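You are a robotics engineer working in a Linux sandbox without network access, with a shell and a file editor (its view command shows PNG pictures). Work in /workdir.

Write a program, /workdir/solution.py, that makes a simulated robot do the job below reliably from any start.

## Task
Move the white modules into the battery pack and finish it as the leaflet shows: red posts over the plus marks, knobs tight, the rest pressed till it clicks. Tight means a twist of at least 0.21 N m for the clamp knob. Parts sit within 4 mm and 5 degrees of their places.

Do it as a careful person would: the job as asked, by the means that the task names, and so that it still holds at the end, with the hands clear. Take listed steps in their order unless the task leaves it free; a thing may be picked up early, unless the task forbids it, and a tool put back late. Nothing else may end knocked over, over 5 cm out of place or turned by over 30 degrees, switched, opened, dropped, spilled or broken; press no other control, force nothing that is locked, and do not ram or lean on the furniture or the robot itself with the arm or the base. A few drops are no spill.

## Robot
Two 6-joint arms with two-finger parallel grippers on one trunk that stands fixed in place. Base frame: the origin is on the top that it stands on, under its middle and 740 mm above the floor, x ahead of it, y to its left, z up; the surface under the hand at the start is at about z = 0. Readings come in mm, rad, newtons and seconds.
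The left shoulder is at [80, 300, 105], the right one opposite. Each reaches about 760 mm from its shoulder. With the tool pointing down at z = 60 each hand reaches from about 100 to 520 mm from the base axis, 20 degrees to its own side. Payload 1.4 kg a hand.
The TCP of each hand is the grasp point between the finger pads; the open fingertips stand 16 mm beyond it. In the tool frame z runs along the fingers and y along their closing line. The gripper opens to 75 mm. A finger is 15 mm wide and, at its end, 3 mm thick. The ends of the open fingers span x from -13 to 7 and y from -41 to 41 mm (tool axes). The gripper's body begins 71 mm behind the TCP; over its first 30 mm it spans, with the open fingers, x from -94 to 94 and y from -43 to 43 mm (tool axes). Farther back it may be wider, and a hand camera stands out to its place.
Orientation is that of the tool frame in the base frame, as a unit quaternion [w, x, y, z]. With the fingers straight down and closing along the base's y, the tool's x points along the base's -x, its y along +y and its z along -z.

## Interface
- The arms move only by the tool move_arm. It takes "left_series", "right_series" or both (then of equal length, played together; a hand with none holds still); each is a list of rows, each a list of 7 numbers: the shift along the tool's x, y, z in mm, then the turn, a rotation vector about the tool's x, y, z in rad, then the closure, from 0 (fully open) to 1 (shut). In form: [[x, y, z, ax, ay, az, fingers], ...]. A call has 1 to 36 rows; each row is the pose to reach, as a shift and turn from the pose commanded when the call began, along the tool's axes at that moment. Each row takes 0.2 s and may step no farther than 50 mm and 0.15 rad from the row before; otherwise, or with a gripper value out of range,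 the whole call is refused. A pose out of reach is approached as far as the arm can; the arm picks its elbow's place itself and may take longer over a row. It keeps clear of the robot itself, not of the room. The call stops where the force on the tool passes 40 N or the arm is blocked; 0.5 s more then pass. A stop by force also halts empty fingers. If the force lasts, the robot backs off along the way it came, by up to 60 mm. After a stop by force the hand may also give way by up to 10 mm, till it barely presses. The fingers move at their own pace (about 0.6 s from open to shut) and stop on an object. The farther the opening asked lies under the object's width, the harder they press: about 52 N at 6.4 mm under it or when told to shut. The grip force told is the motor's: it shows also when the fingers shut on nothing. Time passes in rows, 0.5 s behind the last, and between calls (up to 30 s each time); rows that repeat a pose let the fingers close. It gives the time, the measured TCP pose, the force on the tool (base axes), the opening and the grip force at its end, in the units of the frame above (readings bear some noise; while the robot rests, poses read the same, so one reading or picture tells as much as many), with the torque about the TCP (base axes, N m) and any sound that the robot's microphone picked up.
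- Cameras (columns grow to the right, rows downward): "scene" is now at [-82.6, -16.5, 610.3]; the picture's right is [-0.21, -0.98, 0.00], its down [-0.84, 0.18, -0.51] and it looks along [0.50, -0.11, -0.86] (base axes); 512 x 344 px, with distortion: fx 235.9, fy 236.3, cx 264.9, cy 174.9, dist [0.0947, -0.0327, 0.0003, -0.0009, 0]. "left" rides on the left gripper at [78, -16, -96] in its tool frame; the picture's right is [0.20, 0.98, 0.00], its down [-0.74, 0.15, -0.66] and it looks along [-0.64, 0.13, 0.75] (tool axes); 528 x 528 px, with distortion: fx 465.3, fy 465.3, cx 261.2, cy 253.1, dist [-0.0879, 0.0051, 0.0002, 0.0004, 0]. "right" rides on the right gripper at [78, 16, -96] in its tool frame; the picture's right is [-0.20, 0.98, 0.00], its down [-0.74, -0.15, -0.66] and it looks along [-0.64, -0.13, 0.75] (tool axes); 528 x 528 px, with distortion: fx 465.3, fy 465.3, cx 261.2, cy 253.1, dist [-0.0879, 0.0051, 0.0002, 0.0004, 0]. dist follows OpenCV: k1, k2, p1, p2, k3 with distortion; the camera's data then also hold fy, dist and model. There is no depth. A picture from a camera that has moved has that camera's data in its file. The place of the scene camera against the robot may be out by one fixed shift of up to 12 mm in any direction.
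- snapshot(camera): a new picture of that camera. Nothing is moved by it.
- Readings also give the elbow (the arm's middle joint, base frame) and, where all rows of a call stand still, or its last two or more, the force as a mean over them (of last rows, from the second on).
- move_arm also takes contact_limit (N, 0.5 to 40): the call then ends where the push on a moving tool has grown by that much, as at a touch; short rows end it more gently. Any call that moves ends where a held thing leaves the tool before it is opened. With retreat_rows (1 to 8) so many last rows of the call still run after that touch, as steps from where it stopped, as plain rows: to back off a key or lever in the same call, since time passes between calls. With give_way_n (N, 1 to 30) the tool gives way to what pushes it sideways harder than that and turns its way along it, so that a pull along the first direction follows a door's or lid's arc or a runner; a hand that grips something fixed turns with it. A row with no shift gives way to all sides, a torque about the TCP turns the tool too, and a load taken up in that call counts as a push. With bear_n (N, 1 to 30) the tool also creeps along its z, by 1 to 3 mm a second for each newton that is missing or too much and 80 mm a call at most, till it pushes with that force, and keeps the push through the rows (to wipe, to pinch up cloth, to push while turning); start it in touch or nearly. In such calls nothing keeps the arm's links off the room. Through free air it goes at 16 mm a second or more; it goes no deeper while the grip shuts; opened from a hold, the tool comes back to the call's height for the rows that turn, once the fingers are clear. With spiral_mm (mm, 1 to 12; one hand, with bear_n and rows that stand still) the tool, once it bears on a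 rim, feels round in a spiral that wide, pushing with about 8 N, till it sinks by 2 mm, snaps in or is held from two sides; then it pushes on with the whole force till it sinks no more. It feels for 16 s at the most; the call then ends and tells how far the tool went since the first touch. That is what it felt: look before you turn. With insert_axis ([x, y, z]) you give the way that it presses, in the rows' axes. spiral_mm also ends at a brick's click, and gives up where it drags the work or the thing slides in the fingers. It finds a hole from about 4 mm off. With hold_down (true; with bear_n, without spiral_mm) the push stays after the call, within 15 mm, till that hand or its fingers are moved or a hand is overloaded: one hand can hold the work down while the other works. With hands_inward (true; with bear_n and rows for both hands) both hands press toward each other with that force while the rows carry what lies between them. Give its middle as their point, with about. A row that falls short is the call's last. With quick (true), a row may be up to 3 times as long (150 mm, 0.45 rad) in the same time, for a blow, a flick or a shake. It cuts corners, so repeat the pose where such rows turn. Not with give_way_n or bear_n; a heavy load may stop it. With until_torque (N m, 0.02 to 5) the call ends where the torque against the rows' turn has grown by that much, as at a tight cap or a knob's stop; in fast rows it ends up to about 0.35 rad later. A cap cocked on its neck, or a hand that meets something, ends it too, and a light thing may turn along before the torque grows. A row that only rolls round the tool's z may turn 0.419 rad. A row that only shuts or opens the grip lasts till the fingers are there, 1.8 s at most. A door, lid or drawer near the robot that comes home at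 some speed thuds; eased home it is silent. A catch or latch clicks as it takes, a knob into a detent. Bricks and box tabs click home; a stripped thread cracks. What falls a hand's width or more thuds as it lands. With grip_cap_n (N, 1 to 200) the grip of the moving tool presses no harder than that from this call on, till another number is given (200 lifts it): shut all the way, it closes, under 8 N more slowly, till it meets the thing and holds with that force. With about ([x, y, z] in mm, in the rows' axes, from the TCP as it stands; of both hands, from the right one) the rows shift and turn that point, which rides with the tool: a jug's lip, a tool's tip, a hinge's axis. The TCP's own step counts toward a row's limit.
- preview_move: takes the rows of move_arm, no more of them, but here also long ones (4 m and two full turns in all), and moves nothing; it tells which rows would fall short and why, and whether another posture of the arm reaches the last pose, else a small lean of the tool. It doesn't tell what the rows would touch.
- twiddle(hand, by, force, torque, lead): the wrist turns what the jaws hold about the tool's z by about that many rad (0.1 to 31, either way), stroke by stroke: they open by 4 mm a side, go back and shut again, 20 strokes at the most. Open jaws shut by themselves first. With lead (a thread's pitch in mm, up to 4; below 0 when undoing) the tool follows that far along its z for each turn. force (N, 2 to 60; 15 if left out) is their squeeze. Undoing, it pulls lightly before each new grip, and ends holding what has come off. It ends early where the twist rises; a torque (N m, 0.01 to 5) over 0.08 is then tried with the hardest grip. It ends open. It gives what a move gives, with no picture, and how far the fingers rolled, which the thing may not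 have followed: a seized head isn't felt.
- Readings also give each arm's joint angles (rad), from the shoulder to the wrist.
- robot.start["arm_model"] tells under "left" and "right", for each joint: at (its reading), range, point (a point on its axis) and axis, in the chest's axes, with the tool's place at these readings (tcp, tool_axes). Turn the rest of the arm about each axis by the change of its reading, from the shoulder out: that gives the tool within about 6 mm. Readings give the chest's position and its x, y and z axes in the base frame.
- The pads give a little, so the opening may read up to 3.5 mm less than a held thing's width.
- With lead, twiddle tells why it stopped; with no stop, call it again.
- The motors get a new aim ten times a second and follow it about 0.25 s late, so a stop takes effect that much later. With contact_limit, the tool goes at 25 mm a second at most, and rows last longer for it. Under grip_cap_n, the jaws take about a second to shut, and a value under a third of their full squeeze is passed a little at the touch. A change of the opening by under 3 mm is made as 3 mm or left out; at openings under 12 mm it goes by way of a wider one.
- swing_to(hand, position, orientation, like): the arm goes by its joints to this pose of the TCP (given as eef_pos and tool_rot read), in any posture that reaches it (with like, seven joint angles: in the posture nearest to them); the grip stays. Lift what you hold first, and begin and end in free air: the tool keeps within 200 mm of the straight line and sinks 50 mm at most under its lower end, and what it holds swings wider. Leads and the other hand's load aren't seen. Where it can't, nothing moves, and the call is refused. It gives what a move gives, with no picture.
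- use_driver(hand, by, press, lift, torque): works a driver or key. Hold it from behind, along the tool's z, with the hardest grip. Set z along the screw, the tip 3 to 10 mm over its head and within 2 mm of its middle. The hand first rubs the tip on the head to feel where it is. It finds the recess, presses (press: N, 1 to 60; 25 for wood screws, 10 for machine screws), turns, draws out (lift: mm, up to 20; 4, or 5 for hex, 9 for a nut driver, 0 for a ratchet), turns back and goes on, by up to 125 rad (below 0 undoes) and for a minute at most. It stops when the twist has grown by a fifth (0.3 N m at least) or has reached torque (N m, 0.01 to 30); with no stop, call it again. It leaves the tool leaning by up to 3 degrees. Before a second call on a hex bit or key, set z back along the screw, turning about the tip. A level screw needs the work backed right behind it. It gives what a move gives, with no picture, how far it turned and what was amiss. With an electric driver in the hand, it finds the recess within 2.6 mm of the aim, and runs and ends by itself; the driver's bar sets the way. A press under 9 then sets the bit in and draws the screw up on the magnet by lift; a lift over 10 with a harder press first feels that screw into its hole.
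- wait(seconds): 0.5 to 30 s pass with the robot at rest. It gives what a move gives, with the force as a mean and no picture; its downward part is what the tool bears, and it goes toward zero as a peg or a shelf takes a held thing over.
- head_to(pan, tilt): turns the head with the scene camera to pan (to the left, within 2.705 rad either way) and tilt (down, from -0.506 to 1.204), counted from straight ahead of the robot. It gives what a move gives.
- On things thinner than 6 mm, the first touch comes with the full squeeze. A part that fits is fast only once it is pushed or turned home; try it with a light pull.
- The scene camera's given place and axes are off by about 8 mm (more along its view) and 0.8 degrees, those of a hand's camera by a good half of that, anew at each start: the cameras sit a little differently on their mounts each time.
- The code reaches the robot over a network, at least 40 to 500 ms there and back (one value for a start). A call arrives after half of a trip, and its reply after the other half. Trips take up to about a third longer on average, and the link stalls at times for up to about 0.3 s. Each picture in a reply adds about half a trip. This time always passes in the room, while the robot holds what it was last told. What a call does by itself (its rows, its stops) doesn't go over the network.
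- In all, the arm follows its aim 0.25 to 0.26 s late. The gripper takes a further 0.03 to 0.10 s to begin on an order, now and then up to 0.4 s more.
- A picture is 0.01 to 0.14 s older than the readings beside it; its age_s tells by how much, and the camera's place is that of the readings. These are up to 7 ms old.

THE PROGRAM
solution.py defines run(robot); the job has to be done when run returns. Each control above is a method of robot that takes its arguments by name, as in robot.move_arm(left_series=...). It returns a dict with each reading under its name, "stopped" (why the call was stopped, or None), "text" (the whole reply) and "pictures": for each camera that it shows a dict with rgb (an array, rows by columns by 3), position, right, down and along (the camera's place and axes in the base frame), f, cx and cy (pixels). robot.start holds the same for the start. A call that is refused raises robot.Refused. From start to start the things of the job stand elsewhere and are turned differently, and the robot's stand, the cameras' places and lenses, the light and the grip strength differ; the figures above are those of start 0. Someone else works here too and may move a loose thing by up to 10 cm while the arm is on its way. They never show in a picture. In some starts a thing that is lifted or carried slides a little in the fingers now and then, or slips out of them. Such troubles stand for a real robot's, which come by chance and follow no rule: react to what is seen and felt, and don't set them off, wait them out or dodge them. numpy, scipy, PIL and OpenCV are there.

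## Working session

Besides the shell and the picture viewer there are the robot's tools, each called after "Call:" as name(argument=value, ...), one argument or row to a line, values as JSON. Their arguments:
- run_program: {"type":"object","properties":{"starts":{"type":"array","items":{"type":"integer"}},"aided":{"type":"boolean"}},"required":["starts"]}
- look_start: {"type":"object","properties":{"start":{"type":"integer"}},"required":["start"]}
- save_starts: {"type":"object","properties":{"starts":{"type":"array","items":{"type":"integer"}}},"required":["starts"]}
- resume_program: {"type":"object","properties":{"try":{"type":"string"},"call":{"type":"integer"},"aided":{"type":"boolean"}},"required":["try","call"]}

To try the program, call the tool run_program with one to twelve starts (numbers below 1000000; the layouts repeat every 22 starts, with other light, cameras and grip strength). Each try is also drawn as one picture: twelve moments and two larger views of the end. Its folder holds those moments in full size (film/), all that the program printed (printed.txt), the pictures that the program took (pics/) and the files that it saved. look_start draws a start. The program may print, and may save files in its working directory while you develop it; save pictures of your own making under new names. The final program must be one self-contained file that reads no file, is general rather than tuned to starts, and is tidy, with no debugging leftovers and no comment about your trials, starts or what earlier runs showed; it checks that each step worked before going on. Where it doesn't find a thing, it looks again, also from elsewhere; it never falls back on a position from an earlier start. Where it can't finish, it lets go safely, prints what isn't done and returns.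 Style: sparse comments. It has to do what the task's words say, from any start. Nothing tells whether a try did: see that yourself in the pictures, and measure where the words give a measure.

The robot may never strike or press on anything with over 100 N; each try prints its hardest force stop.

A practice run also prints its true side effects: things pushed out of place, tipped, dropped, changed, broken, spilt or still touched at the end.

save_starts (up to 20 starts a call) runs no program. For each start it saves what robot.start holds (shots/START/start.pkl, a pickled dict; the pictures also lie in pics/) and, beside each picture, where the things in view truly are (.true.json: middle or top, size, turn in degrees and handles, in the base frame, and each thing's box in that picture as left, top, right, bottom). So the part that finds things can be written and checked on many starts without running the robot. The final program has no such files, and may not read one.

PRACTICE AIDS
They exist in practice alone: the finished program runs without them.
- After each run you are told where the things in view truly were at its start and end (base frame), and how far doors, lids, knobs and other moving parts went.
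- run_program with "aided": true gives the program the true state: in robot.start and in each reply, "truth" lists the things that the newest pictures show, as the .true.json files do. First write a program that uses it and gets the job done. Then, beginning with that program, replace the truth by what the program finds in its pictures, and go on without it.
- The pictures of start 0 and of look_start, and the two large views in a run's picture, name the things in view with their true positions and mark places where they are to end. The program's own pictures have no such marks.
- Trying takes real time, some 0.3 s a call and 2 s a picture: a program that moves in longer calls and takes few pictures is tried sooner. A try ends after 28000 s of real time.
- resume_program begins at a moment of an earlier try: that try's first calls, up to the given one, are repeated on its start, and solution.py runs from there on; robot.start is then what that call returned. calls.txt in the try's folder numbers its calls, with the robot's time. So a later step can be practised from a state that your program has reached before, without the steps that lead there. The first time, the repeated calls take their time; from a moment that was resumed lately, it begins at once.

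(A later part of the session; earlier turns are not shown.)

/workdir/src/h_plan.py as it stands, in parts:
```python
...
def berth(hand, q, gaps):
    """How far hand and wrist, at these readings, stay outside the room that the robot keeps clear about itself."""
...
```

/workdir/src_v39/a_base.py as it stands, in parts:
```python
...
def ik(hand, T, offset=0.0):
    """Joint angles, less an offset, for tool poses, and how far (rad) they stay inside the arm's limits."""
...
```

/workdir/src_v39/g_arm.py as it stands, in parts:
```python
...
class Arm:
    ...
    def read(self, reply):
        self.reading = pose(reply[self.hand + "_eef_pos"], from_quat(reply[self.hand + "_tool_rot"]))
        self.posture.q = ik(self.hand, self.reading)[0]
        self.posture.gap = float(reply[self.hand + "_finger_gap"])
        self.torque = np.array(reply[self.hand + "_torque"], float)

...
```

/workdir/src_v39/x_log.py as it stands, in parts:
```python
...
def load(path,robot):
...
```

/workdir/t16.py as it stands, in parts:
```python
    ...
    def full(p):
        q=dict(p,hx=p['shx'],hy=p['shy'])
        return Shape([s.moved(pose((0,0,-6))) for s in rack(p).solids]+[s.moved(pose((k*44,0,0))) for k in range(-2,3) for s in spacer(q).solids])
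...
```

```bash
cd /workdir; cat src/k_work.py
```

```text
# The job: the leaflet's steps, in their order.

NOTCH, KNOB_GAP, KNOB_TOOL = 7.2 * DEG, 48.0, 112.0
THREAD_TOP, PITCH, TIGHT = 82.3, 1.0, 0.4
CLICKING = (LINK, RED_CAP, BLACK_CAP, MONITOR, PLUG)


class Seat:
    """A part's place in the chassis; mouth is the height over it at which the part meets the rim of what takes it."""

    def __init__(self, kind, x, y, z, mouth, yaw=0.0):
        self.kind, self.local, self.mouth = kind, flat(x, y, yaw, z), mouth
        self.thing, self.meant, self.fast, self.turns = None, None, False, 0.0


def leaflet_steps():
    return [[Seat(MODULE, (k - 1.5) * BAY, 0, FLOOR, 18, k * math.pi) for k in range(4)],
            [Seat(SPACER, k * BAY, 0, FLOOR, 57) for k in range(-2, 3)],
            [Seat(FRAME, 0, 0, 68, 16)],
            [Seat(KNOB, s * STUD, 0, THREAD_TOP, 2) for s in BOTH],
            [Seat(LINK, k * BAY, POST if k else -POST, 70.5, 11.5) for k in range(-1, 2)],
            [Seat(RED_CAP, 1.5 * BAY, -POST, 70.3, 11.7)],
            [Seat(BLACK_CAP, -1.5 * BAY, -POST, 70.3, 11.7)],
            [Seat(MONITOR, -75, -94, 12, 9.2)],
            [Seat(PLUG, 75, -94, 12, 9.2)]]


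class Job(Handler):
    def __init__(self, robot):
        super().__init__(robot)
        self.steps = leaflet_steps()

    def seat_pose(self, seat):
        T = self.chassis.T @ seat.local
        if seat.kind in (LINK, RED_CAP, BLACK_CAP):
            posts = np.array([apply(inv(T) @ module.T, (0, s * POST, 59.5)) for module in self.world.all(MODULE) for s in BOTH])
            posts = posts[np.linalg.norm(posts, axis=1) < 45]
            slope = (posts[-1, 1] - posts[0, 1]) / (posts[-1, 0] - posts[0, 0]) if len(posts) > 1 else 0.0
            T = T @ flat(*posts.mean(0)[:2], slope)
        return T

    def route(self, thing, seats):
        kind = thing.kind
        goals = [Stop(functools.partial(self.seat_pose, seat), turn, seat.mouth, self.chassis, seat)
                 for seat in seats for turn in turns_of(kind)]
        sockets = [Stop(lambda s=stand: s.T @ pose((44 if kind is PLUG else -44, 0, 6.7)), turn, 9.3, stand)
                   for stand in self.world.all(STAND) for turn in (0, math.pi) if kind in (MONITOR, PLUG)]
        return self.planner.route(thing, goals, sockets)

    def clicked(self, arm, most):
        """Presses harder step by step; gives whether a click was heard."""
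        with contextlib.suppress(Trouble):
            for force in range(8, most + 1, 4):
                if arm.heard("snap", "click"):
                    break
                arm.follow([arm.joints_for(shifted(arm.tool, (0, 0, -2)))], push=force)
                dbg('press', force, arm.tool[:3, 3], arm.sounds) #dbg
        return arm.heard("snap", "click")

    def pushed_in(self, thing, stop):
        """Presses a part that has found its way in; the plug sticks so early that only pressing tells."""
        seat, arm, inside = stop.seat, self.arms[thing.hand], min(stop.mouth - 3, 8)
        if self.height_over(thing, stop) > (stop.mouth - 0.5 if seat.kind is PLUG else inside):
            return False
        if seat.kind in CLICKING:
            seat.fast = self.clicked(arm, 28)
        else:
            self.clicked(arm, 8)
            inside = 3.5 if seat.kind is FRAME else inside
            seat.fast = self.height_over(thing, stop) < inside
            dbg('depth %.1f' % self.height_over(thing, stop)) #dbg
        if not seat.fast:
            arm.follow([arm.posture.q], push=3)
        return seat.fast or seat.kind in CLICKING and self.height_over(thing, stop) < inside

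    def fit_in(self, thing, stop):
        seat, hand = stop.seat, thing.hand
        self.enter(thing, stop, functools.partial(self.start_thread if seat.kind is KNOB else self.pushed_in, thing, stop))
        seat.thing, seat.meant = thing, inv(self.chassis.T) @ stop.pose()
        self.let_go(thing, stop)
        self.check(seat, hand)

    def sits(self, seat):
        """Whether a part is in its place or, if it has yet to click, at least stuck in it."""
        off, slack = difference(inv(self.chassis.T) @ seat.thing.T, seat.meant), seat.kind in CLICKING and not seat.fast
        if np.linalg.norm(off[:3]) > 1.8 or np.linalg.norm(off[3:5]) > 2 * DEG: dbg('sits', mmdeg(off)) #dbg
        return np.linalg.norm(off[:3]) < 3.5 + 5 * slack and np.linalg.norm(off[3:5]) < (4 + 18 * slack) * DEG

    def check(self, seat, hand):
        """Looks whether a part sits in its place; a small one that shows in no picture is judged by how it went in."""
        thing, seen = seat.thing, False
        for aside in (0, 0.6, -0.6):
            if aside:
                dbg('NOT SEEN SEATED') #dbg
                self.world.loosen(thing.at, spread(1.5, 2))
                hand = self.bring_camera(thing.T[:3, 3], 240, aside)
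            if hand and self.sees(hand, thing, self.eyes.take(hand)):
                seen = True
                if self.sits(seat):
                    return
        if seen or not seat.fast or seat.kind in LARGE:
            if not seen:
                self.eyes.lose(thing)
            self.unseat(seat)

    @staticmethod
    def unseat(seat):
        seat.thing.loose = True
        seat.thing, seat.fast, seat.turns = None, False, 0.0
        raise Trouble(f"the {seat.kind.name} does not sit in its place")

    def press_home(self, seat):
        """Presses a part from above with the shut fingers till it clicks."""
        thing, heard, proud = seat.thing, False, []
        obstacles = self.planner.obstacles(without=thing)
        for x in (0, -22, 22) if seat.kind is LINK else (0, 0):
            top = (x, 0, thing.shape.high[2])
            tools = [pose(apply(thing.T, top), down(yaw, lean)) @ pose((0, 0, -16))
                     for lean in (0, 0.2, -0.2, 0.45, -0.45) for yaw in np.arange(12) * math.pi / 6]
            options = [(min(self.planner.margin(hand, shifted(T, (0, 0, 20))), 0.3) + T[2, 2] ** 2 - 0.1 * (hand in self.parked), hand, T)
                       for hand in HANDS for T in tools if self.planner.margin(hand, T) > 0.08 and self.planner.room(hand, T, 0, obstacles) > 3]
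            if heard or not options:
                continue
            _, hand, T = max(options, key=lambda option: option[0])
            arm = self.take_up(hand)
            arm.closure, arm.push_at = 1.0, np.array([0, 0, 16])
            self.travel(hand, shifted(T, (0, 0, 25)))
            self.sees(hand, thing, self.eyes.take(hand))
            T = shifted(T, apply(thing.T, top) - apply(T, arm.push_at))
            arm.settle(shifted(T, (0, 0, 8)), arm.push_at[None], 1.2)
            arm.sounds.clear()
            arm.move(T, 6, push=3)
            heard = self.clicked(arm, 32)
            arm.follow([arm.posture.q], push=3)
            proud.append(apply(arm.tool, arm.push_at)[2] - apply(self.chassis.T @ seat.meant, top)[2])
            dbg('proud', proud) #dbg
            arm.relax()
            arm.move(shifted(arm.tool, (0, 0, 25)), 10, touching=True)
        if not heard and max(proud, default=9) > 2:
            self.unseat(seat)
        seat.fast = True
        self.world.define(thing, self.chassis.T @ seat.meant, SEATED, self.world.place(self.chassis))
        self.check(seat, next(hand for hand in HANDS if hand not in self.parked))

    def free_turns(self, hand, tool_at, way):
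        """The angles to which the tool can go round a knob, as far as the arm's limits and the room allow."""
        obstacles = [(shape, at) for shape, at in self.planner.obstacles(hand) if shape in (LEAFLET.shape, TRUNK, *BERTHS)]
        turns = way * NOTCH * np.arange(41)
        for count, turn in enumerate(turns[1:], 1):
            if self.planner.margin(hand, tool_at(turn)) < 0.06 or self.planner.room(hand, tool_at(turn), KNOB_GAP, obstacles) < 8:
                break
        return turns[:count]

    def knob_hold(self, seat):
        """The hand for a knob, and its tool's pose by roll and rise: upright, or leaning as little as the reach demands."""
        def hold(hand, lean, roll, rise=0.0):
            pads = apply(self.chassis.T, (*seat.local[:2, 3], KNOB_TOOL - 8 + rise))
            bearing = math.atan2(*(pads - arm_foot(hand))[1::-1])
            return pose(pads, rz(bearing) @ ry(-lean) @ down(roll)) @ pose((0, 0, -8))

        for lean in np.arange(0, 0.26, 0.01):
            ease = {hand: min(self.planner.margin(hand, hold(hand, lean, 0.0)), 0.25) for hand in HANDS}
            if max(ease.values()) > 0.068:
                hand = max(HANDS, key=lambda hand: (ease[hand] > 0.068, ease[hand] - 0.006 * (hand in self.parked)))
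                dbg('knob hold', hand, lean, ease) #dbg
                return hand, functools.partial(hold, hand, lean)
        raise Missing("the knob is out of reach")

    def start_thread(self, thing, stop):
        """Turns a knob onto its stud and tries it with a light pull."""
        def tool_at(turn):
            return stop.pose() @ flat(0, 0, turn) @ inv(thing.T)

        arm, T = self.take_up(thing.hand), tool_at(0.0)
        arm.follow([arm.joints_for(tool_at(turn)) for turn in self.free_turns(arm.hand, tool_at, -1)], push=3, until_torque=0.35)
        turn, low = wrap(heading(arm.tool) - heading(T) + 2.5) - 2.5, arm.tool
        arm.follow([arm.joints_for(shifted(low, (0, 0, 5)))], push=-3)
        caught = arm.tool[2, 3] - low[2, 3] < 3.5 and arm.holds(thing.width)
        dbg('thread', turn / DEG, 'rise', arm.tool[2, 3] - low[2, 3]) #dbg
        if caught:
            stop.turn, stop.seat.turns = stop.turn + turn, -turn / (2 * math.pi)
        else:
            arm.follow([arm.joints_for(shifted(low, (0, 0, 12)))], touching=True)
            arm.follow(rows_through(arm.hand, [arm.posture.q, arm.joints_for(shifted(T, (0, 0, low[2, 3] - T[2, 3] + 12)))]))
        return caught

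    def wind(self, seat, until=99.0):
        """Screws a knob down, stroke by stroke, till it is tight or has made that many turns."""
        knob, world, width = seat.thing, self.world, KNOB.grasps[0].width
        hand, hold = self.knob_hold(seat)
        arm = self.take_up(hand)
        start, end = (self.free_turns(hand, hold, way)[-1] for way in (1, -1))
        stroke = start - end
        if stroke < 4 * NOTCH:
            raise Missing("there is no room to turn the knob")

        def rows(turns):
            return [arm.joints_for(hold(start - turn)) for turn in turns]

        def turned():
            return wrap(heading(hold(start)) - heading(arm.tool) - 2.5) + 2.5

        arm.closure = 1 - KNOB_GAP / FULL_GAP
        self.travel(hand, hold(start - NOTCH, 25))
        self.eyes.look(hand)
        arm.move(hold(start), 10)
        for _ in range(40):
            arm.settle(hold(start), FINGERTIPS, 1.8, 3)
            arm.grip(0)
            if not arm.holds(width):
                raise Trouble("the knob was missed")
            end, twist = min(stroke, 2 * math.pi * (until - seat.turns)), 0.0
            if arm.follow(rows(np.arange(NOTCH, end + NOTCH / 2, NOTCH)), touching=True, until_torque=TIGHT - 0.02):
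                for q in rows(np.arange(turned() + 0.06, stroke, 0.06)[:8]):
                    if twist < TIGHT and arm.holds(width):
                        arm.follow([q], touching=True)
                        twist = (STIFFNESS[5] * (q - arm.posture.q)[5] + arm.torque[2]) / 2
                        dbg('twist %.2f %.2f' % (twist, arm.torque[2])) #dbg
            seat.turns += turned() / (2 * math.pi)
            seat.fast = twist >= TIGHT and arm.holds(width)
            dbg('stroke %.0f turns %.2f' % (turned() / DEG, seat.turns), mmdeg(difference(arm.tool, hold(start - turned()))), '%.2f' % arm.torque[2], arm.posture.gap) #dbg
            arm.grip(KNOB_GAP)
            if seat.fast or seat.turns > until - 0.05:
                break
            arm.follow(rows(np.append(np.arange(turned() - NOTCH, 0, -NOTCH), 0)))
        else:
            raise Trouble("the knob does not get tight")
        T = self.chassis.T @ flat(*seat.local[:2, 3], 0, max(THREAD_TOP - PITCH * seat.turns, 75.5))
        world.define(knob, pose(T[:3, 3], rz(heading(arm.tool) + math.pi / 2 - 18 * DEG)), spread((0.4, 0.4, 1), (0.3, 0.3, 10)), world.place(self.chassis))
        world.loosen(world.all(FRAME)[0].at, spread((0.5, 0.5, 0.5), (0.3, 0.3, 0)))
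        arm.move(shifted(arm.tool, (0, 0, 30)), 10)
        fitted = self.eyes.look(hand)
        dbg('wound', knob in fitted, mmdeg(difference(inv(self.chassis.T) @ knob.T, np.eye(4)))) #dbg

    def clamp(self, seats):
        """Runs one knob down close to the frame before the other is tightened, so that the frame stays level."""
        near = THREAD_TOP - 76.8
        seats = sorted((seat for seat in seats if not seat.fast), key=lambda seat: self.nearer_hand(seat.thing.T[:3, 3]) in self.parked)
        if len(seats) == 2 and max(seat.turns for seat in seats) * PITCH < near - 0.1:
            self.wind(seats[0], near / PITCH)
        else:
            self.wind(min(seats, key=lambda seat: seat.turns))

    def advance(self, seats):
        """Does the next thing that a step needs."""
        free, thing = [seat for seat in seats if not seat.thing], self.held
        unfinished = [seat for seat in seats if seat.thing and not seat.fast]
        if thing:
            route = self.route(thing, free)
            if route is None:
                self.set_down(thing)
                raise Missing(f"no way was found for the {thing}")
            (self.fit_in if route[3].seat else self.put)(thing, route[3])
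        elif unfinished and seats[0].kind is not KNOB:
            self.press_home(unfinished[0])
        elif not free:
            self.clamp(seats)
        else:
            self.fetch(free)

    def fetch(self, seats):
        kind = seats[0].kind
        self.search([kind] + [FULL_RACK] * (kind is SPACER), patient=not any(thing.loose for thing in self.world.all(kind)))
        loose = [thing for thing in self.world.all(kind) if thing.loose]
        routes = [(route, thing) for thing in loose for route in [self.route(thing, seats)] if route]
        if routes:
            (_, hand, grasp, _), thing = min(routes, key=lambda option: (not option[1].dropped, option[0][0]))
            dbg('costs', [round(r[0], 1) for r, t in routes]) #dbg
            return self.pick(thing, hand, grasp)
        for thing in loose:
            drag = self.planner.drag(thing)
            if drag:
                return self.draw_nearer(thing, *drag)
        for thing in loose:
            self.world.shake([thing], 5)
            if thing not in self.look_at(thing.T[:3, 3], 260):
                self.eyes.lose(thing)
        raise Missing(f"no {kind.name} was found within reach")

    def set_down(self, thing):
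        route = self.planner.search(thing, self.planner.table_stops(thing), [])
        if route:
            self.put(thing, route[3])

    def persist(self, action, done, patience):
        """Repeats an action till all is done, recovering from mishaps while the patience lasts."""
        for _ in range(6 * patience):
            if done() or patience <= 0:
                break
            checkpoint(self) #dbg
            self.attempt = None
            try:
                action()
            except (Trouble, self.robot.Refused) as trouble:
                print("Mishap:", trouble)
                dbg('TROUBLE', trouble) #dbg
                if CFG.get('halt'): raise #dbg
                patience -= {Missing: 3, Slip: 0.5}.get(type(trouble), 1)
                if self.attempt and not isinstance(trouble, Slip):
                    self.planner.failures.append(self.attempt)
                if self.held:
                    self.held.setbacks += 1
                self.recover()
        return done()

    def work(self):
        going = self.persist(self.survey, lambda: self.surveyed, 6)
        for seats in self.steps:
            going = going and self.persist(lambda: self.advance(seats), lambda: all(seat.fast for seat in seats), 10 + 2 * len(seats))

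    def finish(self):
        for action in (self.recover, lambda: self.held and self.set_down(self.held), *(functools.partial(self.park, hand) for hand in HANDS)):
            with contextlib.suppress(Trouble, self.robot.Refused):
                action()
        left = [seat.kind.name for seats in self.steps for seat in seats if not seat.fast]
        print("Not done: " + ", ".join(left) if left else "The pack is finished.")
```

```bash
cd /workdir; cat src/c_models.py; cat src/i_cell.py
```

```text
# The robot. A finger, in the tool's frame: height, least and greatest x, inner and outer face.

FINGER = ((16.0, -5.7, 6.0, 0.0, 2.9), (-11.4, -30.3, 6.2, 0.85, 7.7), (-52.0, -53.5, 6.3, 2.0, 24.5),
          (-71.0, -94.0, 8.0, 2.0, 25.0))
ARM_BOXES = ([(5, 46, 44, -105, 35)], [(0, 32, 38, -30, 295)], [(-25, 58, 40, -36, 110), (-55, 34, 34, 110, 278)],
             [(0, 38, 38, -30, 105), (-62, 34, 30, 30, 104)], [(0, 36, 36, -30, 30)], [(0, 36, 36, 0, 70)],
             [(0, 98, 66, -125, -66), (-20, 30, 42, -66, 16)])
LINKS, BERTHS = ([Shape([box(x, 0, hx + more, hy + more, z0 - more, z1 + more, "any", edges=False) for x, hx, hy, z0, z1 in boxes])
                  for boxes in ARM_BOXES[:count]] for count, more in ((6, 0), (7, 20)))
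TRUNK = Shape([turned(0, 0, ((58, 0), (58, 14)), "any", edges=False), box(0, 0, 36, 36, 0, 40, "any", edges=False),
               Solid([oblong(x - 26, x + 26, -26, 26, z) for x, z in ((0, 0), (-160, 560))], "any", edges=False)] +
              [box(60, y, 40, hy, 0, z, "any", edges=False) for y in (-300, 300) for hy, z in ((104, 5), (40, 60))])
CASING = Shape([box(-45, 0, 57, 54, -110, -65, "any"), box(35, 0, 30, 25, -135, -105, "any"),
                box(0, 0, 22, 40, -26, 2, "any").moved(pose((78, 0, -96), ry(-0.71)))])

# The room that the robot itself keeps clear: balls about the hand (centre, radius), and rods (ends, radius).
FINGER_BALLS = np.array([(3, 8, 12, 6), (-26, 9, -40, 16)], float)
HAND_BALLS = np.array([(x, s * y, z, r) for x, y, z, r in ((-9, 43, -52, 26), (-70, 42, -60, 28)) for s in (-1, 1)] +
                      [(-44, 0, -95, 38), (-45, 0, -135, 36), (-50, 0, -176, 43), (88, -19, -109, 17), (72, -14, -111, 18)], float)
FIXED_RODS = [((32, 0, 33), (-248, 0, 557), 23), ((0, 0, 0), (-160, 0, 560), 26), ((-14, 0, -39), (1, 0, 29), 51)] + \
    [((64, y - 83, 35), (64, y + 83, 35), 35) for y in (-300, 300)]
SHOULDER_RODS = [((-3, 0, -7), (-3, 0, 37), 46), ((0, 0, 0), (0, 0, UPPER), 31)]
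PARKED_RADIUS, WRIST_RADIUS = 60.0, 76.0


def finger_solids(gap, outline=FINGER):
    solids = []
    for s in (-1, 1):
        rings = [oblong(x0, x1, *sorted((s * (gap / 2 + i), s * (gap / 2 + o))), z) for z, x0, x1, i, o in outline]
        solids += [Solid(rings[k:k + 2], "dark", rims=False, ribs=False, edges=k < 2) for k in range(3)]
    return solids


@functools.lru_cache(32)
def fingers_shape(gap):
    """The room that the fingers take up, their hollow backs filled in."""
    return Shape(finger_solids(gap, [(z, min(x0, z - 20) if z < 0 else x0, *rest) for z, x0, *rest in FINGER]))


@functools.lru_cache(8)
def gripper_shape(gap):
    return Shape([box(-42, 0, 54, 75, -100, -63, "dark", edges=False)] + finger_solids(gap))


# The parts, upright, with the origin in the middle of the foot.

BAY, POST, STUD, FLOOR = 66.0, 43.0, 160.0, 10.0
BOTH = (-1, 1)


def ramp(x0, x1, y0, y1, z0, z1, bevel, inset, colour):
    rings = [oblong(x0, x1, y0, y1, z0), oblong(x0, x1, y0, y1, z1 - bevel),
             oblong(*(np.array([x0, x1, y0, y1]) + bevel * np.array(inset)), z1)]
    return Solid(rings, colour)


def chassis_solids():
    solids = [box(0, -24, 175.6, 89.5, FLOOR - 0.1, FLOOR, "steel"), box(0, -24, 175, 89, 0, FLOOR - 0.2, "any", edges=False)]
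    for s in BOTH:
        solids += [ramp(-146.0, 146.0, 58.5, 65.5, FLOOR, 27.5, 2.0, (0, 0, 1, 0), "dark"),
                   ramp(139.7, 146.8, -58.5, 58.5, FLOOR, 38.0, 2.0, (1, 0, 0, 0), "dark"),
                   turned(STUD, 0, ((6, FLOOR), (6, 67)), "shiny"), turned(STUD, 0, ((3, 67), (3, 83), (2, 84)), "shiny")]
        solids += [ramp(k * BAY - 7.25, k * BAY + 7.25, 48.4, 59.0, FLOOR, 28.0, 2.5, (1, -1, 1, 0), "dark") for k in range(-2, 3)]
        solids += [mark((k - 1.5) * BAY, 36, 11, 2.75, FLOOR, "dark" if k % 2 else "red") for k in range(4)]
        solids += [mark((k - 1.5) * BAY, 36, 2.75, 11, FLOOR, "red") for k in (0, 2)]
        if s < 0:
            for solid in solids[2:]:
                solid.moved(flat(0, 0, math.pi))
    return solids + socket(-75, -94, 25.55, 9.57, 5, FLOOR, 21.2, "dark") + socket(75, -94, 20.55, 12.55, 5, FLOOR, 21.2, "orange")


def module_solids():
    solids = [Solid([oblong(-25 + i, 25 - i, -58 + i, 58 - i, z, 0.8) for z, i in ((0, 1.5), (5, 0.3))], "dark", False, False),
              pillow(0, 0, 25, 58, 4.5, 57, "white", 1.5)]
    for s, colour in ((1, "red"), (-1, "dark")):
        solids += [mark(0, s * 43.3, 21, 11.2, 57, colour), turned(0, s * POST, ((9, 57), (9, 59.5)), colour, n=12),
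                   turned(0, s * POST, ((4, 59.5), (4, 70.3), (2.5, 72)), "copper", n=12, rims=False)]
    return solids


def spacer_solids(ribbed=True):
    ribs = [box(0, k * 11.2, 6.7, 2.46, 0, 55.2, "dark", bulk=k % 2 == 0) for k in range(-4, 5) if ribbed]
    return [box(0, 0, 4.55 if ribbed else 6.7, 47.2, 0, 55.2, "dark"), box(0, 0, 6.7, 11, 55.2, 82.1, "dark", 1.5)] + ribs


def frame_solids():
    return [solid for s in BOTH for solid in (box(0, s * 21, 144, 6, 0, 8, "brass"), box(s * 160, 0, 16, 27, 0, 8, "brass"),
                                              dot(s * STUD, 0, 4.1, 8, "any"))]


def knob_solids():
    return [turned(0, 0, ((7.5, 0), (7.5, 16)), "any"), turned(0, 0, ((15.1, 16), (15.1, 30)), "sky", n=10), dot(0, 0, 3.45, 30, "any")]


def link_solids():
    return [pillow(0, 0, 44, 9.9, 0, 18, "orange", 1.3)] + \
        [dot(s * BAY / 2, 0, r, z, colour) for s in BOTH for r, z, colour in ((6.1, 18, "dark"), (5.4, 0, "any"))]


def cap_solids(colour):
    return [turned(0, 0, ((10, 0), (10, 19), (8, 21)), colour)]


def monitor_solids():
    return [box(0, 0, 20, 4, 0, 11, "dark"), pillow(0, 0, 28.2, 10.9, 9.3, 49.2, "green", 2.2),
            mark(0, 31.2, 23, 8.2, 10.9, "shiny").moved(pose(R=rx(math.pi / 2)))]


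def plug_solids():
    return [box(0, 0, 15, 7, 0, 11, "dark"), pillow(0, 0, 21.05, 12.9, 9.4, 27.4, "orange", 2.2), box(0, 0, 12, 5.7, 27, 41, "orange"),
            pillow(0, 0, 24, 8.4, 39.5, 53.7, "orange", 3.5)]


def stand_solids():
    return [box(0, 0, 84.2, 26, 0, 4, "steel")] + socket(-44, 0, 26.5, 10.5, 5, 4, 16, "steel") + \
        socket(44, 0, 21.6, 13.5, 5, 4, 16, "steel")


def rack_solids():
    return [box(0, 0, 105, 40, 0, 6, "steel")] + [box(k * 44 + s * 9.9, 0, 1.7, 30, 6, 21.6, "shiny") for k in range(-2, 3) for s in BOTH]


def rest_solids():
    return [box(s * 100, 0, 6, 36, 0, 14, "steel") for s in BOTH] + [box(0, 0, 100, 8, 0, 4, "steel")]


def leaflet_solids():
    return [Solid([oblong(-218, 218, -2, 170, 0), oblong(-218, 218, 105, 170, 280)], "any", edges=False)]


def lying(shape, R):
    """The pose in which a shape, turned by R, rests on the table with its middle over the origin."""
    middle = R @ shape.middle
    return pose((-middle[0], -middle[1], -(shape.corners @ R[2]).min()), R)


class Grasp:
    """A pose of the tool in a part's frame. With a skew, the fingers come at entry and turn the part as they shut."""

    def __init__(self, T, width, cost=0.0, skew=0.0, axis=(0, 0, 1), overlap=25.0):
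        self.T, self.width, self.cost = T, width, cost
        pads = pose(apply(T, (0, 0, 10)))
        self.entry = pads @ pose(R=rot(skew * np.array(axis))) @ inv(pads) @ T
        self.span = width / math.cos(skew) + overlap * abs(math.tan(skew))


def pinches(point, across, width, leans, toward=(0, 0, -1), cost=0.0):
    """Grasps that close along across, with the ends of the pads on point, coming in along toward, leant by these degrees."""
    grasps = []
    for y in (unit(across), -unit(across)):
        for lean in leans:
            z = rot(y * lean * DEG) @ toward
            grasps.append(Grasp(pose(point - 10 * z, np.column_stack([np.cross(y, z), y, z])), width, cost))
    return grasps


def fan(most, step):
    return np.arange(-most, most + step / 2, step)


def all_round(z, width, count, first, leans, y=0.0, cost=0.0):
    turns = (first + np.arange(count) / count) * math.pi
    return [g for a in turns for g in pinches((0, y, z), (math.cos(a), math.sin(a), 0), width, leans, cost=cost)]


X, Y, Z = np.eye(3)


def frame_grasps():
    """Those near the middle, from which the camera sees a hole, cost least."""
    grasps = [g for x in fan(66, 22) for a in fan(32, 8) for g in pinches((x, 0, 7.3 + abs(a) / 12), Y, 54, [a], cost=abs(x) / 45)]
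    for grasp in grasps:
        holes = apply(inv(grasp.T), [(s * STUD, 0, 8) for s in BOTH]) - (78, 0, -96)
        grasp.cost += 2.5 * (np.min(holes[:, 0] / holes[:, 2]) < -1.65)
    return grasps


def steep(points, across, width, least, most, toward=(0, 0, -1)):
    leans = np.outer(BOTH, np.arange(least, most + 1, 7)).ravel()
    return [g for point in points for g in pinches(point, across, width, leans, toward, 0.5)]


class Kind:
    def __init__(self, name, solids, count, colour, anchor, period, rests=((0, 0),), mass=0.0, grasps=(), makeshifts=(),
                 falls=(), rightings=(), handles=(), holes=()):
        """colour, anchor: a patch by which it is spotted; period: of its symmetry about z; rests: its turns about x and y;
        makeshifts, handles: grasps that only serve to carry it or to draw it to a better place;
        falls, rightings: its rests and grasps once it has fallen over; holes: where along x its foot takes a post."""
        self.name, self.shape, self.count, self.mass = name, Shape(solids), count, mass
        self.colour, self.anchor, self.period, self.holes = colour, np.array(anchor, float), period * DEG, holes
        self.rests, self.falls = ([lying(self.shape, rx(a * DEG) @ ry(b * DEG)) for a, b in group] for group in (rests, falls))
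        self.grasps, self.makeshifts, self.rightings, self.handles = (
            [g for g in group if gap_between(fingers_shape(round(g.width) + 2), g.T, self.shape, np.eye(4), 1) > -0.4]
            for group in (grasps, makeshifts, rightings, handles))

    def has_fallen(self, T):
        return all(T[2, :3] @ rest[2, :3] < 0.95 for rest in self.rests)


CHASSIS = Kind("chassis", chassis_solids(), 1, "orange", (75, -94, 20), 360)
MODULE = Kind("module", module_solids(), 4, "red", (0, 43, 57), 360, mass=0.42, grasps=pinches((0, 0, 41), X, 50, fan(50, 10)),
              makeshifts=[g for y in fan(40, 20) for g in pinches((0, y, 43), X, 50, fan(60, 10), cost=abs(y) / 30)],
              handles=[g for s in BOTH for g in all_round(68.5, 8, 12, 0, (-56, -48, -40, 40, 48, 56), s * POST, 3.0)],
              falls=((0, 90), (0, -90), (90, 0), (-90, 0)),
              rightings=[g for s in BOTH for y in fan(16, 16) for g in steep([(-10 * s, y, 28.5)], Z, 57, 0, 56, s * X)] +
              steep([(0, y, 40) for y in fan(25, 25)], X, 50, 42, 70))
SPACER = Kind("cooling spacer", spacer_solids(), 5, "dark", (0, 0, 50), 180, mass=0.04,
              grasps=pinches((0, 0, 70), X, 13.4, fan(40, 10)), makeshifts=steep([(0, 0, 70)], X, 13.4, 50, 60),
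              falls=((0, 90),), rightings=steep([(3 * s, 0, 70) for s in BOTH], Y, 22, 34, 104))
FRAME = Kind("clamp frame", frame_solids(), 1, "brass", (0, 0, 8), 180, mass=0.15, grasps=frame_grasps())
KNOB = Kind("clamp knob", knob_solids(), 2, "sky", (0, 0, 26), 36, mass=0.02, grasps=all_round(26, 28.7, 5, 0.1, fan(36, 12)),
            makeshifts=all_round(25, 28.7, 5, 0.1, (-54, -45, 45, 54)),
            falls=((0, 90), (0, 65), (0, 180)), rightings=steep([(0, 0, 23)], Y, 28.7, 41, 174))
LINK = Kind("busbar link", link_solids(), 3, "orange", (0, 0, 14), 180, mass=0.04, grasps=pinches((0, 0, 15), Y, 19.8, fan(40, 10)),
            makeshifts=[g for x in fan(32, 16) for g in pinches((x, 0, 14), Y, 19.8, fan(60, 10), cost=abs(x) / 40)],
            falls=((90, 0), (0, 90), (180, 0)), holes=(-BAY / 2, BAY / 2),
            rightings=[g for s in BOTH for g in steep([(0, -2 * s, 9)], Z, 18, 0, 56, s * Y)] +
            steep([(0, 0, 13)], Y, 19.8, 45, 60) + steep([(0, 0, 5)], Y, 19.8, 0, 56, Z))
CAP_GRASPS = dict(mass=0.01, grasps=all_round(16, 20, 6, 0, fan(36, 12)), makeshifts=all_round(15, 20, 6, 0, (-52, -44, 44, 52)),
                  falls=((0, 90), (0, 180)), holes=(0,),
                  rightings=steep([(2 * s, 0, 14) for s in BOTH], Y, 20, 41, 104) + steep([(0, 0, 7)], Y, 20, 111, 180))
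RED_CAP = Kind("red cap", cap_solids("red"), 1, "red", (0, 0, 14), 1, **CAP_GRASPS)
BLACK_CAP = Kind("black cap", cap_solids("dark"), 1, "dark", (0, 0, 12), 1, **CAP_GRASPS)
MONITOR = Kind("cell monitor", monitor_solids(), 1, "green", (0, 0, 30), 360, ((-90, 0), (90, 0), (0, 0)), mass=0.04,
               grasps=pinches((0, 0, 32), X, 56.4, fan(120, 6)) +
               [g for x in fan(16, 16) for g in pinches((x, 0, 41), Y, 21.8, fan(48, 8), cost=abs(x) / 12)],
               makeshifts=[g for s in BOTH for z in (20, 41) for g in pinches((0, -4 * s, z), X, 56.4, fan(60, 10), s * Y, 0.5)] +
               [g for s in BOTH for x in fan(12, 12) for g in pinches((x, -s, 24.6), Z, 49.2, fan(60, 10), s * Y, 1.0)],
               falls=((0, 90), (0, -90), (0, 180)),
               rightings=steep([(0, 0, 33)], Y, 21.8, 34, 174) + steep([(0, 0, 32)], X, 56.4, 126, 160))
PLUG = Kind("service plug", plug_solids(), 1, "orange", (0, 0, 30), 180, ((-100, 0), (0, 0)), mass=0.04,
            grasps=pinches((0, 0, 20), X, 42.1, fan(120, 6)) + pinches((0, 0, 46.5), X, 47.5, fan(120, 6), cost=1.5) +
            pinches((0, 0, 46.5), Y, 16.8, fan(50, 10)) +
            [g for s in BOTH for y, z, width, cost in ((6, 22, 42.1, 0.3), (3.5, 46.5, 47.5, 1.0))
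             for g in pinches((0, -y * s, z), X, width, fan(12, 2), rx(56 * DEG * s) @ -Z, cost)],
            makeshifts=[g for s in BOTH for g in pinches((0, -2 * s, 26.8), Z, 53.7, fan(60, 10), s * Y, 1.0) +
                        pinches((0, -3 * s, 19), X, 42.1, fan(70, 7), s * Y, 0.5)],
            falls=((0, 85), (0, 180)),
            rightings=steep([(0, 0, 21)], Y, 25.8, 34, 174) + steep([(0, 0, 20)], X, 42.1, 126, 160))
STAND = Kind("plug stand", stand_solids(), 1, "steel", (0, 0, 4), 360)
RACK = Kind("spacer rack", rack_solids(), 1, "steel", (0, 0, 6), 180)
SLOTS = [pose((k * 44, 0, 6)) for k in range(-2, 3)]
FULL_RACK = Kind("full rack", rack_solids() + [s.moved(T) for T in SLOTS for s in spacer_solids(False)], 1, "dark", (0, 0, 45), 180)
REST = Kind("frame rest", rest_solids(), 1, "steel", (0, 0, 6), 180)
LEAFLET = Kind("leaflet", leaflet_solids(), 1, "white", (0, 0, 0), 360)
KINDS = (CHASSIS, FRAME, MODULE, LINK, PLUG, MONITOR, STAND, KNOB, RED_CAP, FULL_RACK, RACK, SPACER, REST, BLACK_CAP, LEAFLET)


# Both arms and the cameras together: getting about, and finding what is on the table.

PARKED = np.array([1.35, -0.05, 1.0, 1.3, 0.0, 0.0])


class Cell:
    def __init__(self, robot):
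        self.robot, self.world = robot, World()
        self.arms = {hand: Arm(robot, self.world, hand) for hand in HANDS}
        self.arms["left"].other, self.arms["right"].other = self.arms["right"], self.arms["left"]
        self.eyes = Eyes(robot, self.world)
        self.planner = Planner(self.world, self.eyes.ground)
        self.parked, self.started, self.surveyed = set(), False, False

    @property
    def chassis(self):
        return self.world.all(CHASSIS)[0]

    def go(self, hand, q):
        self.arms[hand].follow(self.planner.path(hand, q))

    def park(self, hand):
        if hand not in self.parked:
            self.go(hand, PARKED * (SIDE[hand], 1, 1, 1, 1, 1))
            self.parked.add(hand)

    def take_up(self, hand):
        """Makes a hand the working one, with the other out of its way."""
        self.park(self.arms[hand].other.hand)
        self.parked.discard(hand)
        return self.arms[hand]

    def travel(self, hand, T):
        self.go(hand, self.take_up(hand).joints_for(T))

    def nearer_hand(self, point):
        return "left" if point[1] > 0 else "right"

    def bring_camera(self, point, distance=330.0, aside=0.0, hands=HANDS):
        """Sets a hand's camera where it sees a point; gives that hand, or None where there is no such view."""
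        for hand in sorted(hands, key=lambda hand: hand != self.nearer_hand(point)):
            if np.linalg.norm(point - arm_foot(hand)) < 900:
                self.take_up(hand)
                T = self.planner.view_pose(hand, point, distance, aside)
                with contextlib.suppress(NoWay):
                    if T is not None:
                        self.travel(hand, T)
                        return hand
        return None

    def look_at(self, point, distance=330.0, aside=0.0, hands=HANDS):
        hand = self.bring_camera(point, distance, aside, hands)
        return self.eyes.look(hand) if hand else []

    def scan(self, pans=(0.0, 0.6, -0.6), tilt=1.0):
        for hand in HANDS:
            self.park(hand)
        fitted = []
        for pan in pans:
            self.robot.head_to(pan=pan, tilt=tilt)
            fitted += self.eyes.look("scene")
        return fitted

    def lift_clear(self):
        """Raises both hands from where they start, straight up."""
        for hand, arm in self.arms.items():
            if hand not in self.parked:
                arm.follow(rows_through(hand, [arm.posture.q, self.planner.raised(hand, arm.posture.q, 240)]))

    def calibrate(self, hand):
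        middle = apply(self.chassis.T, (0, -24, 10))
        toward = unit((arm_foot(hand) - middle) * (1, 1, 0)) * max(np.linalg.norm(arm_foot(hand) - middle) - 520, 0)
        for distance, aside in ((400, 0), (300, 0.9), (300, -0.9)):
            self.look_at(middle + toward, distance, aside, [hand])

    def search(self, kinds, patient=True, looks=30):
        """Follows up leads and looks over the table that nothing accounts for, till none of these kinds is missing."""
        eyes, ground = self.eyes, self.eyes.ground
        fresh = np.min([np.linalg.norm(ground.points - arm_foot(hand), axis=-1) for hand in HANDS], axis=0) < 740
        for leaflet in self.world.all(LEAFLET):
            x, y, _ = np.moveaxis(apply(inv(leaflet.T), ground.points), -1, 0)
            fresh &= (np.abs(x) > 235 + 0.4 * y) | (y < -15)
        lost = [eyes.last_seen.pop(kind) for kind in kinds if kind in eyes.last_seen]
        for count in range(looks if patient else 9 * len(lost)):
            wanted = set(kinds) & set(eyes.missing())
            if not wanted:
                break
            if count == 12:
                eyes.lost |= wanted
                self.scan()
            eyes.leads = [(kind, T, score) for kind, T, score in eyes.leads if eyes.lacks(kind) and eyes.is_vacant(kind, T)]
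            leads = [3 * score * ground.near(apply(T, kind.shape.middle), 25) for kind, T, score in eyes.leads if kind in wanted]
            worth = np.max([0.6 * ground.unexplained(self.planner.obstacles()) + 0.01 * ground.outline] + leads, axis=0)
            worth = worth + sum(1.5 * ground.near(point, 130) * ground.outline for point in lost)
            place = ground.points[np.unravel_index((worth * fresh).argmax(), worth.shape)]
            fresh = fresh * (1 - 0.75 * ground.near(place, 80))
            self.look_at(place, 330, (0, 0.8, -0.8)[count % 3])
            dbg('search', [k.name for k in wanted], place) #dbg

    def regain(self, things):
        """Looks for things that may have been moved together, ever farther from where they were."""
        hands = [hand for hand, arm in self.world.arms.items() if not arm.held]
        for shift in (3, 12, 45):
            self.world.shake(things, shift)
            pan = math.atan2(things[0].T[1, 3], things[0].T[0, 3] + 80)
            if things[0] in self.scan([pan]) + self.look_at(things[0].T[:3, 3], hands=hands):
                return
        raise Missing(f"the {things[0]} is not where it was")

    def survey(self):
        for hand in HANDS if not self.started else ():
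            self.world.fit(hand, self.eyes.view_of(hand, self.robot.start["pictures"][hand]), None, least=0.45)
        self.started = True
        self.lift_clear()
        self.scan()
        if not self.world.all(CHASSIS):
            self.scan((0.3, -0.3), 0.85)
            self.search([CHASSIS])
        if not self.world.all(CHASSIS):
            raise Missing("the chassis was not found")
        for hand in HANDS:
            self.calibrate(hand)
        for hand in HANDS:
            self.park(hand)
        self.eyes.drop_guesses()
        self.scan()
        dbg('leaflet', [t.T[:3, 3] for t in self.world.all(LEAFLET)]) #dbg
        self.search(KINDS, looks=12)
        self.surveyed = True
```

```bash
cd /workdir; cat t35.py; echo ------; cat t83.py; echo -----; cat t82.py; echo ----; cat exp4.py; echo; cat sim.py
```

```text
exec(open('devw.py').read())
from scipy.optimize import least_squares
data=pickle.load(open('bound2.pkl','rb'))
FR=np.array([d[0] for d in data]);GAP=np.array([d[1] for d in data])
foot=np.linalg.norm(FR[:,-1,:2,3]-(60,300),axis=1)<np.linalg.norm(FR[:,-1,:2,3],axis=1)
T=FR[:,-1];Q=ik('left',T)[0]
def tf(F,p): return np.einsum('nij,kj->nki',F[:,:3,:3],p)+F[:,None,:3,3]
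def pd(P,a,b):
    u=b-a;s=np.clip(((P-a)*u).sum(-1)/(u*u).sum(-1),0,1);return np.linalg.norm(P-a-s[...,None]*u,axis=-1)
# mirrored spheres that ride with the fingers, then fixed ones
F0=np.array([[0,2,10,8],[-12,6,-15,12],[-30,12,-45,16]],float)
M0=np.array([[-44,30,-80,22],[-75,15,-75,18]],float)
H0=np.array([[-44,0,-95,38],[-44,0,-135,38],[-44,0,-170,38],[78,-16,-96,20],[70,-14,-115,20],[30,-5,-100,20]],float)
R0=np.array([[60,300,0,60,300,100,40],[0,-15,0,0,15,0,38],[0,0,0,0,0,264,30],[0,0,30,-160,0,560,35],[0,0,-40,0,0,0,60],[60,220,-5,60,380,-5,35]],float)
sizes=np.cumsum([F0.size,M0.size,H0.size,R0.size])
def dist(x):
    Fg,M,H,R,off=np.split(x,sizes);Fg,M,H,R=Fg.reshape(-1,4),M.reshape(-1,4),H.reshape(-1,4),R.reshape(-1,7)
    TT=T
    if len(off): TT=T@np.eye(4)
    P=[];rad=[]
    for s in (1,-1):
        P.append(tf(TT,Fg[:,:3]*(1,s,1))+s*GAP[:,None,None]/2*TT[:,None,:3,1]);rad.append(Fg[:,3])
        P.append(tf(TT,M[:,:3]*(1,s,1)));rad.append(M[:,3])
    P.append(tf(TT,H[:,:3]));rad.append(H[:,3]);P=np.concatenate(P,1);rad=np.concatenate(rad)
    out=[]
    for j,q in enumerate(R):
        e=tf(FR[:,1],q[:6].reshape(2,3)) if j in(1,2) else np.broadcast_to(q[:6].reshape(2,3),(len(T),2,3))
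        out.append(pd(P,e[:,:1],e[:,1:])-rad-q[6])
    return np.stack(out,-1)
x0=np.concatenate([F0.ravel(),M0.ravel(),H0.ravel(),R0.ravel()])
for reg in (0.4,0.12):
  def res(x,beta):
    D=dist(x).reshape(len(FR),-1).T;m=D.min(0)
    return np.concatenate([m-beta*np.log(np.exp(-(D-m)/beta).sum(0)),reg*(x-x0)])
  x=x0
  for beta in (3,0.5):
    x=least_squares(res,x,args=(beta,),loss='soft_l1',f_scale=2,max_nfev=25).x
  e=res(x,0.01)[:len(FR)];print(reg,np.percentile(e[foot],[1,10,50,90,99]),np.percentile(e[~foot],[1,10,50,90,99]))
  print(x[:sizes[2]].reshape(-1,4).round().tolist(),x[sizes[2]:].reshape(-1,7).round().tolist());D=dist(x);print(np.bincount(D.reshape(len(FR),-1).argmin(1),minlength=D[0].size).reshape(D[0].shape).T)
------
import pickle,re,collections
exec(open('devw.py').read())
def bounds(f):
    Q=[];OK=[]
    for p,cl,t in pickle.load(open(f,'rb')):
        m=re.search(r'fall short: row ([\d, ]+) \(row (\d+): (.*?); short by ([\d.]+) mm',t)
        if not m: OK.append(p[-1]);continue
        rows=[int(v) for v in m.group(1).split(',')]
        if rows[0]>8 and 'body' in m.group(3): Q.append(ik('left',blend(fk('left',p[rows[0]-1]),fk('left',p[rows[0]-2]),float(m.group(4))/4))[0])
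    return np.array(Q),np.array(OK)
D={75:bounds('runs/x027_start39/probe.pkl'),22:bounds(glob.glob('runs/044_start19/probe.pkl')[0])}
pickle.dump(D,open('bound3.pkl','wb'))
for gap,(Q,OK) in D.items():
    T=fk('left',Q);foot=np.linalg.norm(T[:,:2,3]-(60,300),axis=1)<np.linalg.norm(T[:,:2,3],axis=1)
    for g in (75,gap):
        b=berth('left',Q,g);print(gap,g,len(Q),np.percentile(b[foot],[1,10,50,90,99]),np.percentile(b[~foot],[1,10,50,90,99]),len(OK),np.percentile(berth('left',OK,g),[0,10,50]))
-----
import sys;A=sys.argv[1:];sys.argv=['x']
exec(open('sim.py').read())
for d in sorted(glob.glob('runs/041_*'))+['runs/026_start41','runs/031_start41']:
    job=load(first_ck(d),Dummy());P=job.planner;W=job.world;job.steps=leaflet_steps()
    for seats in job.steps[:7]:
        for s in seats:
            t=W.add(s.kind,job.seat_pose(s),SEATED) if 0 else None
    obs=[(CHASSIS.shape,job.chassis.T)]+[(s.kind.shape,job.chassis.T@s.local@pose((0,0,-6.5*(s.kind is KNOB)))) for seats in job.steps[:7] for s in seats]
    T0=job.chassis.T@job.steps[7][0].local;h='left';print(d,T0[:3,3],W.x[W.at[h]][OFFSET]/DEG)
    for tilt in (0,4):
        rows=[]
        for x in (-25,-22):
          for z in (24,28,32,36,41):
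            for a in np.arange(36,60,2):
                g=pinches((x,0,z),Y,21.8,[a])[1];T=T0@pose(R=rx(-tilt*DEG))@g.T
                q,m=W.rough_joints(h,np.array([shifted(T,(0,0,r)) for r in (0,8,15,28)]));b=berth(h,q,29);fr=W.links(h,q[0])
                r=min([P.room_for(sh,at,obs,30)-2.5*e for sh,at,e in P.hand_parts(T,29,None)]+[P.lowest(T,29,None)])
                rows.append((min(b[:3].min(),r+2,m[2]*150),x,z,a,m.round(2),b.round(),round(r)))
        for r in sorted(rows,key=lambda r:-r[0])[:2]: print('  tilt',tilt,'%.1f'%r[0],*r[1:])
----
rng=np.random.default_rng(2)
job.park('right')
hand='left';arm=job.arms[hand]
job.take_up(hand);arm.grip(22);job.go(hand,np.array([-0.6,0.1,1.3,1.3,0,0.]))
C=arm.command;out=[]
def row(T,c):
    D=inv(C)@T;return [*D[:3,3].tolist(),*rotvec(D[:3,:3]).tolist(),c]
def gap(q):
    fr=chain(hand,q)
    return min(gap_between(s,F,o,G,80) for s,F in list(zip(LINKS,fr))[3:]+[(CASING,fr[-1]),(fingers_shape(22),fr[-1])] for o,G in ((TRUNK,np.eye(4)),(LINKS[0],fr[0])))
n=0;q0=ik(hand,C)[0]
while n<500:
    centre=np.array([60,300,0.]) if n%2 else np.zeros(3)
    a=rng.uniform(-2.0,1.6) if n%2 else rng.uniform(-0.6,1.9)
    d=np.array([math.cos(a),math.sin(a),0]);z=rng.uniform(18,70)
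    p=centre+d*130+(0,0,z)
    b=math.atan2(p[1]-300,p[0]-60)
    R=rot(np.append(rng.normal(size=2)*0.35,0))@down(b+rng.uniform(-1.9,1.9))
    rs=np.arange(260,20,-4.)
    Ts=np.array([pose(centre+d*r+(0,0,z),R) for r in rs]);qs,ms=ik(hand,Ts)
    if ms[0]<0.1: continue
    k=next((k for k in range(0,len(rs),2) if ms[k]<0.06 or gap(qs[k])<28),None)
    if not k or ms[k]<0.1 or gap(qs[k])>=28: continue
    last=k
    while last<min(k+27,len(rs)-1) and ms[last+1]>0.05: last+=1
    if last-k<8: continue
    up=job.planner.raised(hand,qs[0],200)
    path=[q0+s*(up-q0) for s in (0.25,0.5,0.75,1)]+[(up+qs[0])/2,qs[0],qs[k//2]]+list(qs[k:last+1])
    c=arm.closure
    try: r=robot.robot.preview_move(left_series=[row(fk(hand,x),c) for x in path])
    except robot.Refused as e: print(e);continue
    out.append((np.array(path),c,r['text']));n+=1
pickle.dump(out,open('probe.pkl','wb'))

import sys
ARGS=sys.argv[1:];sys.argv=['x']
exec(open('show.py').read())
def first_ck(d): return min((p for p in glob.glob(d+'/ck_*.pkl') if "end" not in p and not p.endswith("ck_0.pkl")),key=lambda p:int(p.split('_')[-1][:-4]))
HOOK=lambda *a:None
def simulate(job,verbose=False):
    W=job.world;out=[]
    for h in HANDS: W.arms[h].q=PARKED*(SIDE[h],1,1,1,1,1)
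    job.steps=leaflet_steps()
    for seats in job.steps:
        kind=seats[0].kind;line=[]
        while True:
            free=[s for s in seats if not s.thing]
            loose=[t for t in W.all(kind) if t.loose]
            if not free or not loose: break
            routes=[(job.route(t,free),t) for t in loose];ok=[(r,t) for r,t in routes if r]
            if not ok and len(line)<8 and (dr:=job.planner.drag(loose[0])):
                line.append('drag%d/%d'%(angle_between(dr[1].T,dr[1].entry)/DEG,np.linalg.norm(dr[2])));loose[0].T=shifted(loose[0].T,dr[2]);continue
            if not ok:
                for _,t in routes:
                    HOOK(job,t,free)
                    line.append('NONE(%d,%d,%d)'%(*t.T[:2,3],yaw_of(t.T)/DEG));s=free.pop();s.thing=t;t.T=job.seat_pose(s);t.loose=False
                break
            r,t=min(ok,key=lambda o:o[0][0]);txt='%.0f'%r[0]
            for leg in range(6):
                if r is None: txt+='LOST';r=(0,0,0,Stop(lambda:job.seat_pose(free[0]),seat=free[0]))
                else: txt+=('' if r[2] in kind.grasps else '*')+r[1][0].upper()+('%d'%(math.acos(-(t.T@r[2].T)[2,2])/DEG) if verbose else '')
                t.T=r[3].pose()
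                if r[3].seat: r[3].seat.thing=t;t.loose=False;break
                txt+='s' if r[3].base else '(%d,%d)'%tuple(t.T[:2,3]) if verbose else 'u' if r[3].cost else 't'
                r=job.route(t,free)
            else: txt+='LOOP';free[0].thing=t;t.T=job.seat_pose(free[0]);t.loose=False
            line.append(txt)
        out.append(kind.name.split()[-1][:4]+' '+' '.join(line))
    return ' | '.join(out)
DIRS=['runs/039_start110', 'runs/036_start89', 'runs/035_start68', 'runs/034_start47', 'runs/037_start26', 'runs/036_start93', 'runs/036_start94', 'runs/034_start51', 'runs/037_start30', 'runs/034_start53', 'runs/037_start10', 'runs/026_start33', 'runs/026_start34', 'runs/036_start101', 'runs/035_start80', 'runs/036_start103', 'runs/039_start104', 'runs/039_start105', 'runs/039_start106', 'runs/026_start41', 'runs/039_start108', 'runs/039_start109']
if __name__=='__main__' and ARGS:
    part=ARGS[0]
    for k,d in enumerate(DIRS):
        if (part in '01' and k%2==int(part)) or d.split('start')[-1] in ARGS and len(part)>0 and part not in '01':
            job=load(first_ck(d),Dummy());t0=time.time()
            print(d.split('start')[-1],'missing',[k.name for k in job.eyes.missing()],simulate(job,'v' in ARGS),'%.0fs'%(time.time()-t0),flush=True)
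```

```bash
cd /workdir; export OMP_NUM_THREADS=1 OPENBLAS_NUM_THREADS=1; cat > t84.py <<'E'
exec(open('devw.py').read())
from scipy.optimize import least_squares
data=pickle.load(open('bound2.pkl','rb'))
FR=np.array([d[0] for d in data]);GAP=np.array([d[1] for d in data]);print(np.unique(GAP.round(),return_counts=True))
D=pickle.load(open('bound3.pkl','rb'))
Q=np.vstack([ik('left',FR[:,-1])[0],D[75][0],D[22][0]]);G=np.concatenate([GAP,np.full(len(D[75][0]),75),np.full(len(D[22][0]),22)])
print(len(Q),len(D[75][0]),len(D[22][0]))
for g in np.unique(G.round()):
    m=G.round()==g;print(g,m.sum(),np.percentile(berth('left',Q[m],G[m]),[1,10,50,90,99]))
E
python t84.py
```

```text
(array([23., 49., 75.]), array([200, 237, 213]))
1762 650 462
22.0 462 [-30.14 -23.43  -5.17   2.88  10.65]
23.0 200 [-9.38 -5.21  0.61  6.87 14.41]
49.0 237 [-8.61 -4.54 -0.09  5.64 10.19]
75.0 863 [-12.19  -5.6   -0.78   3.64   7.53]
```

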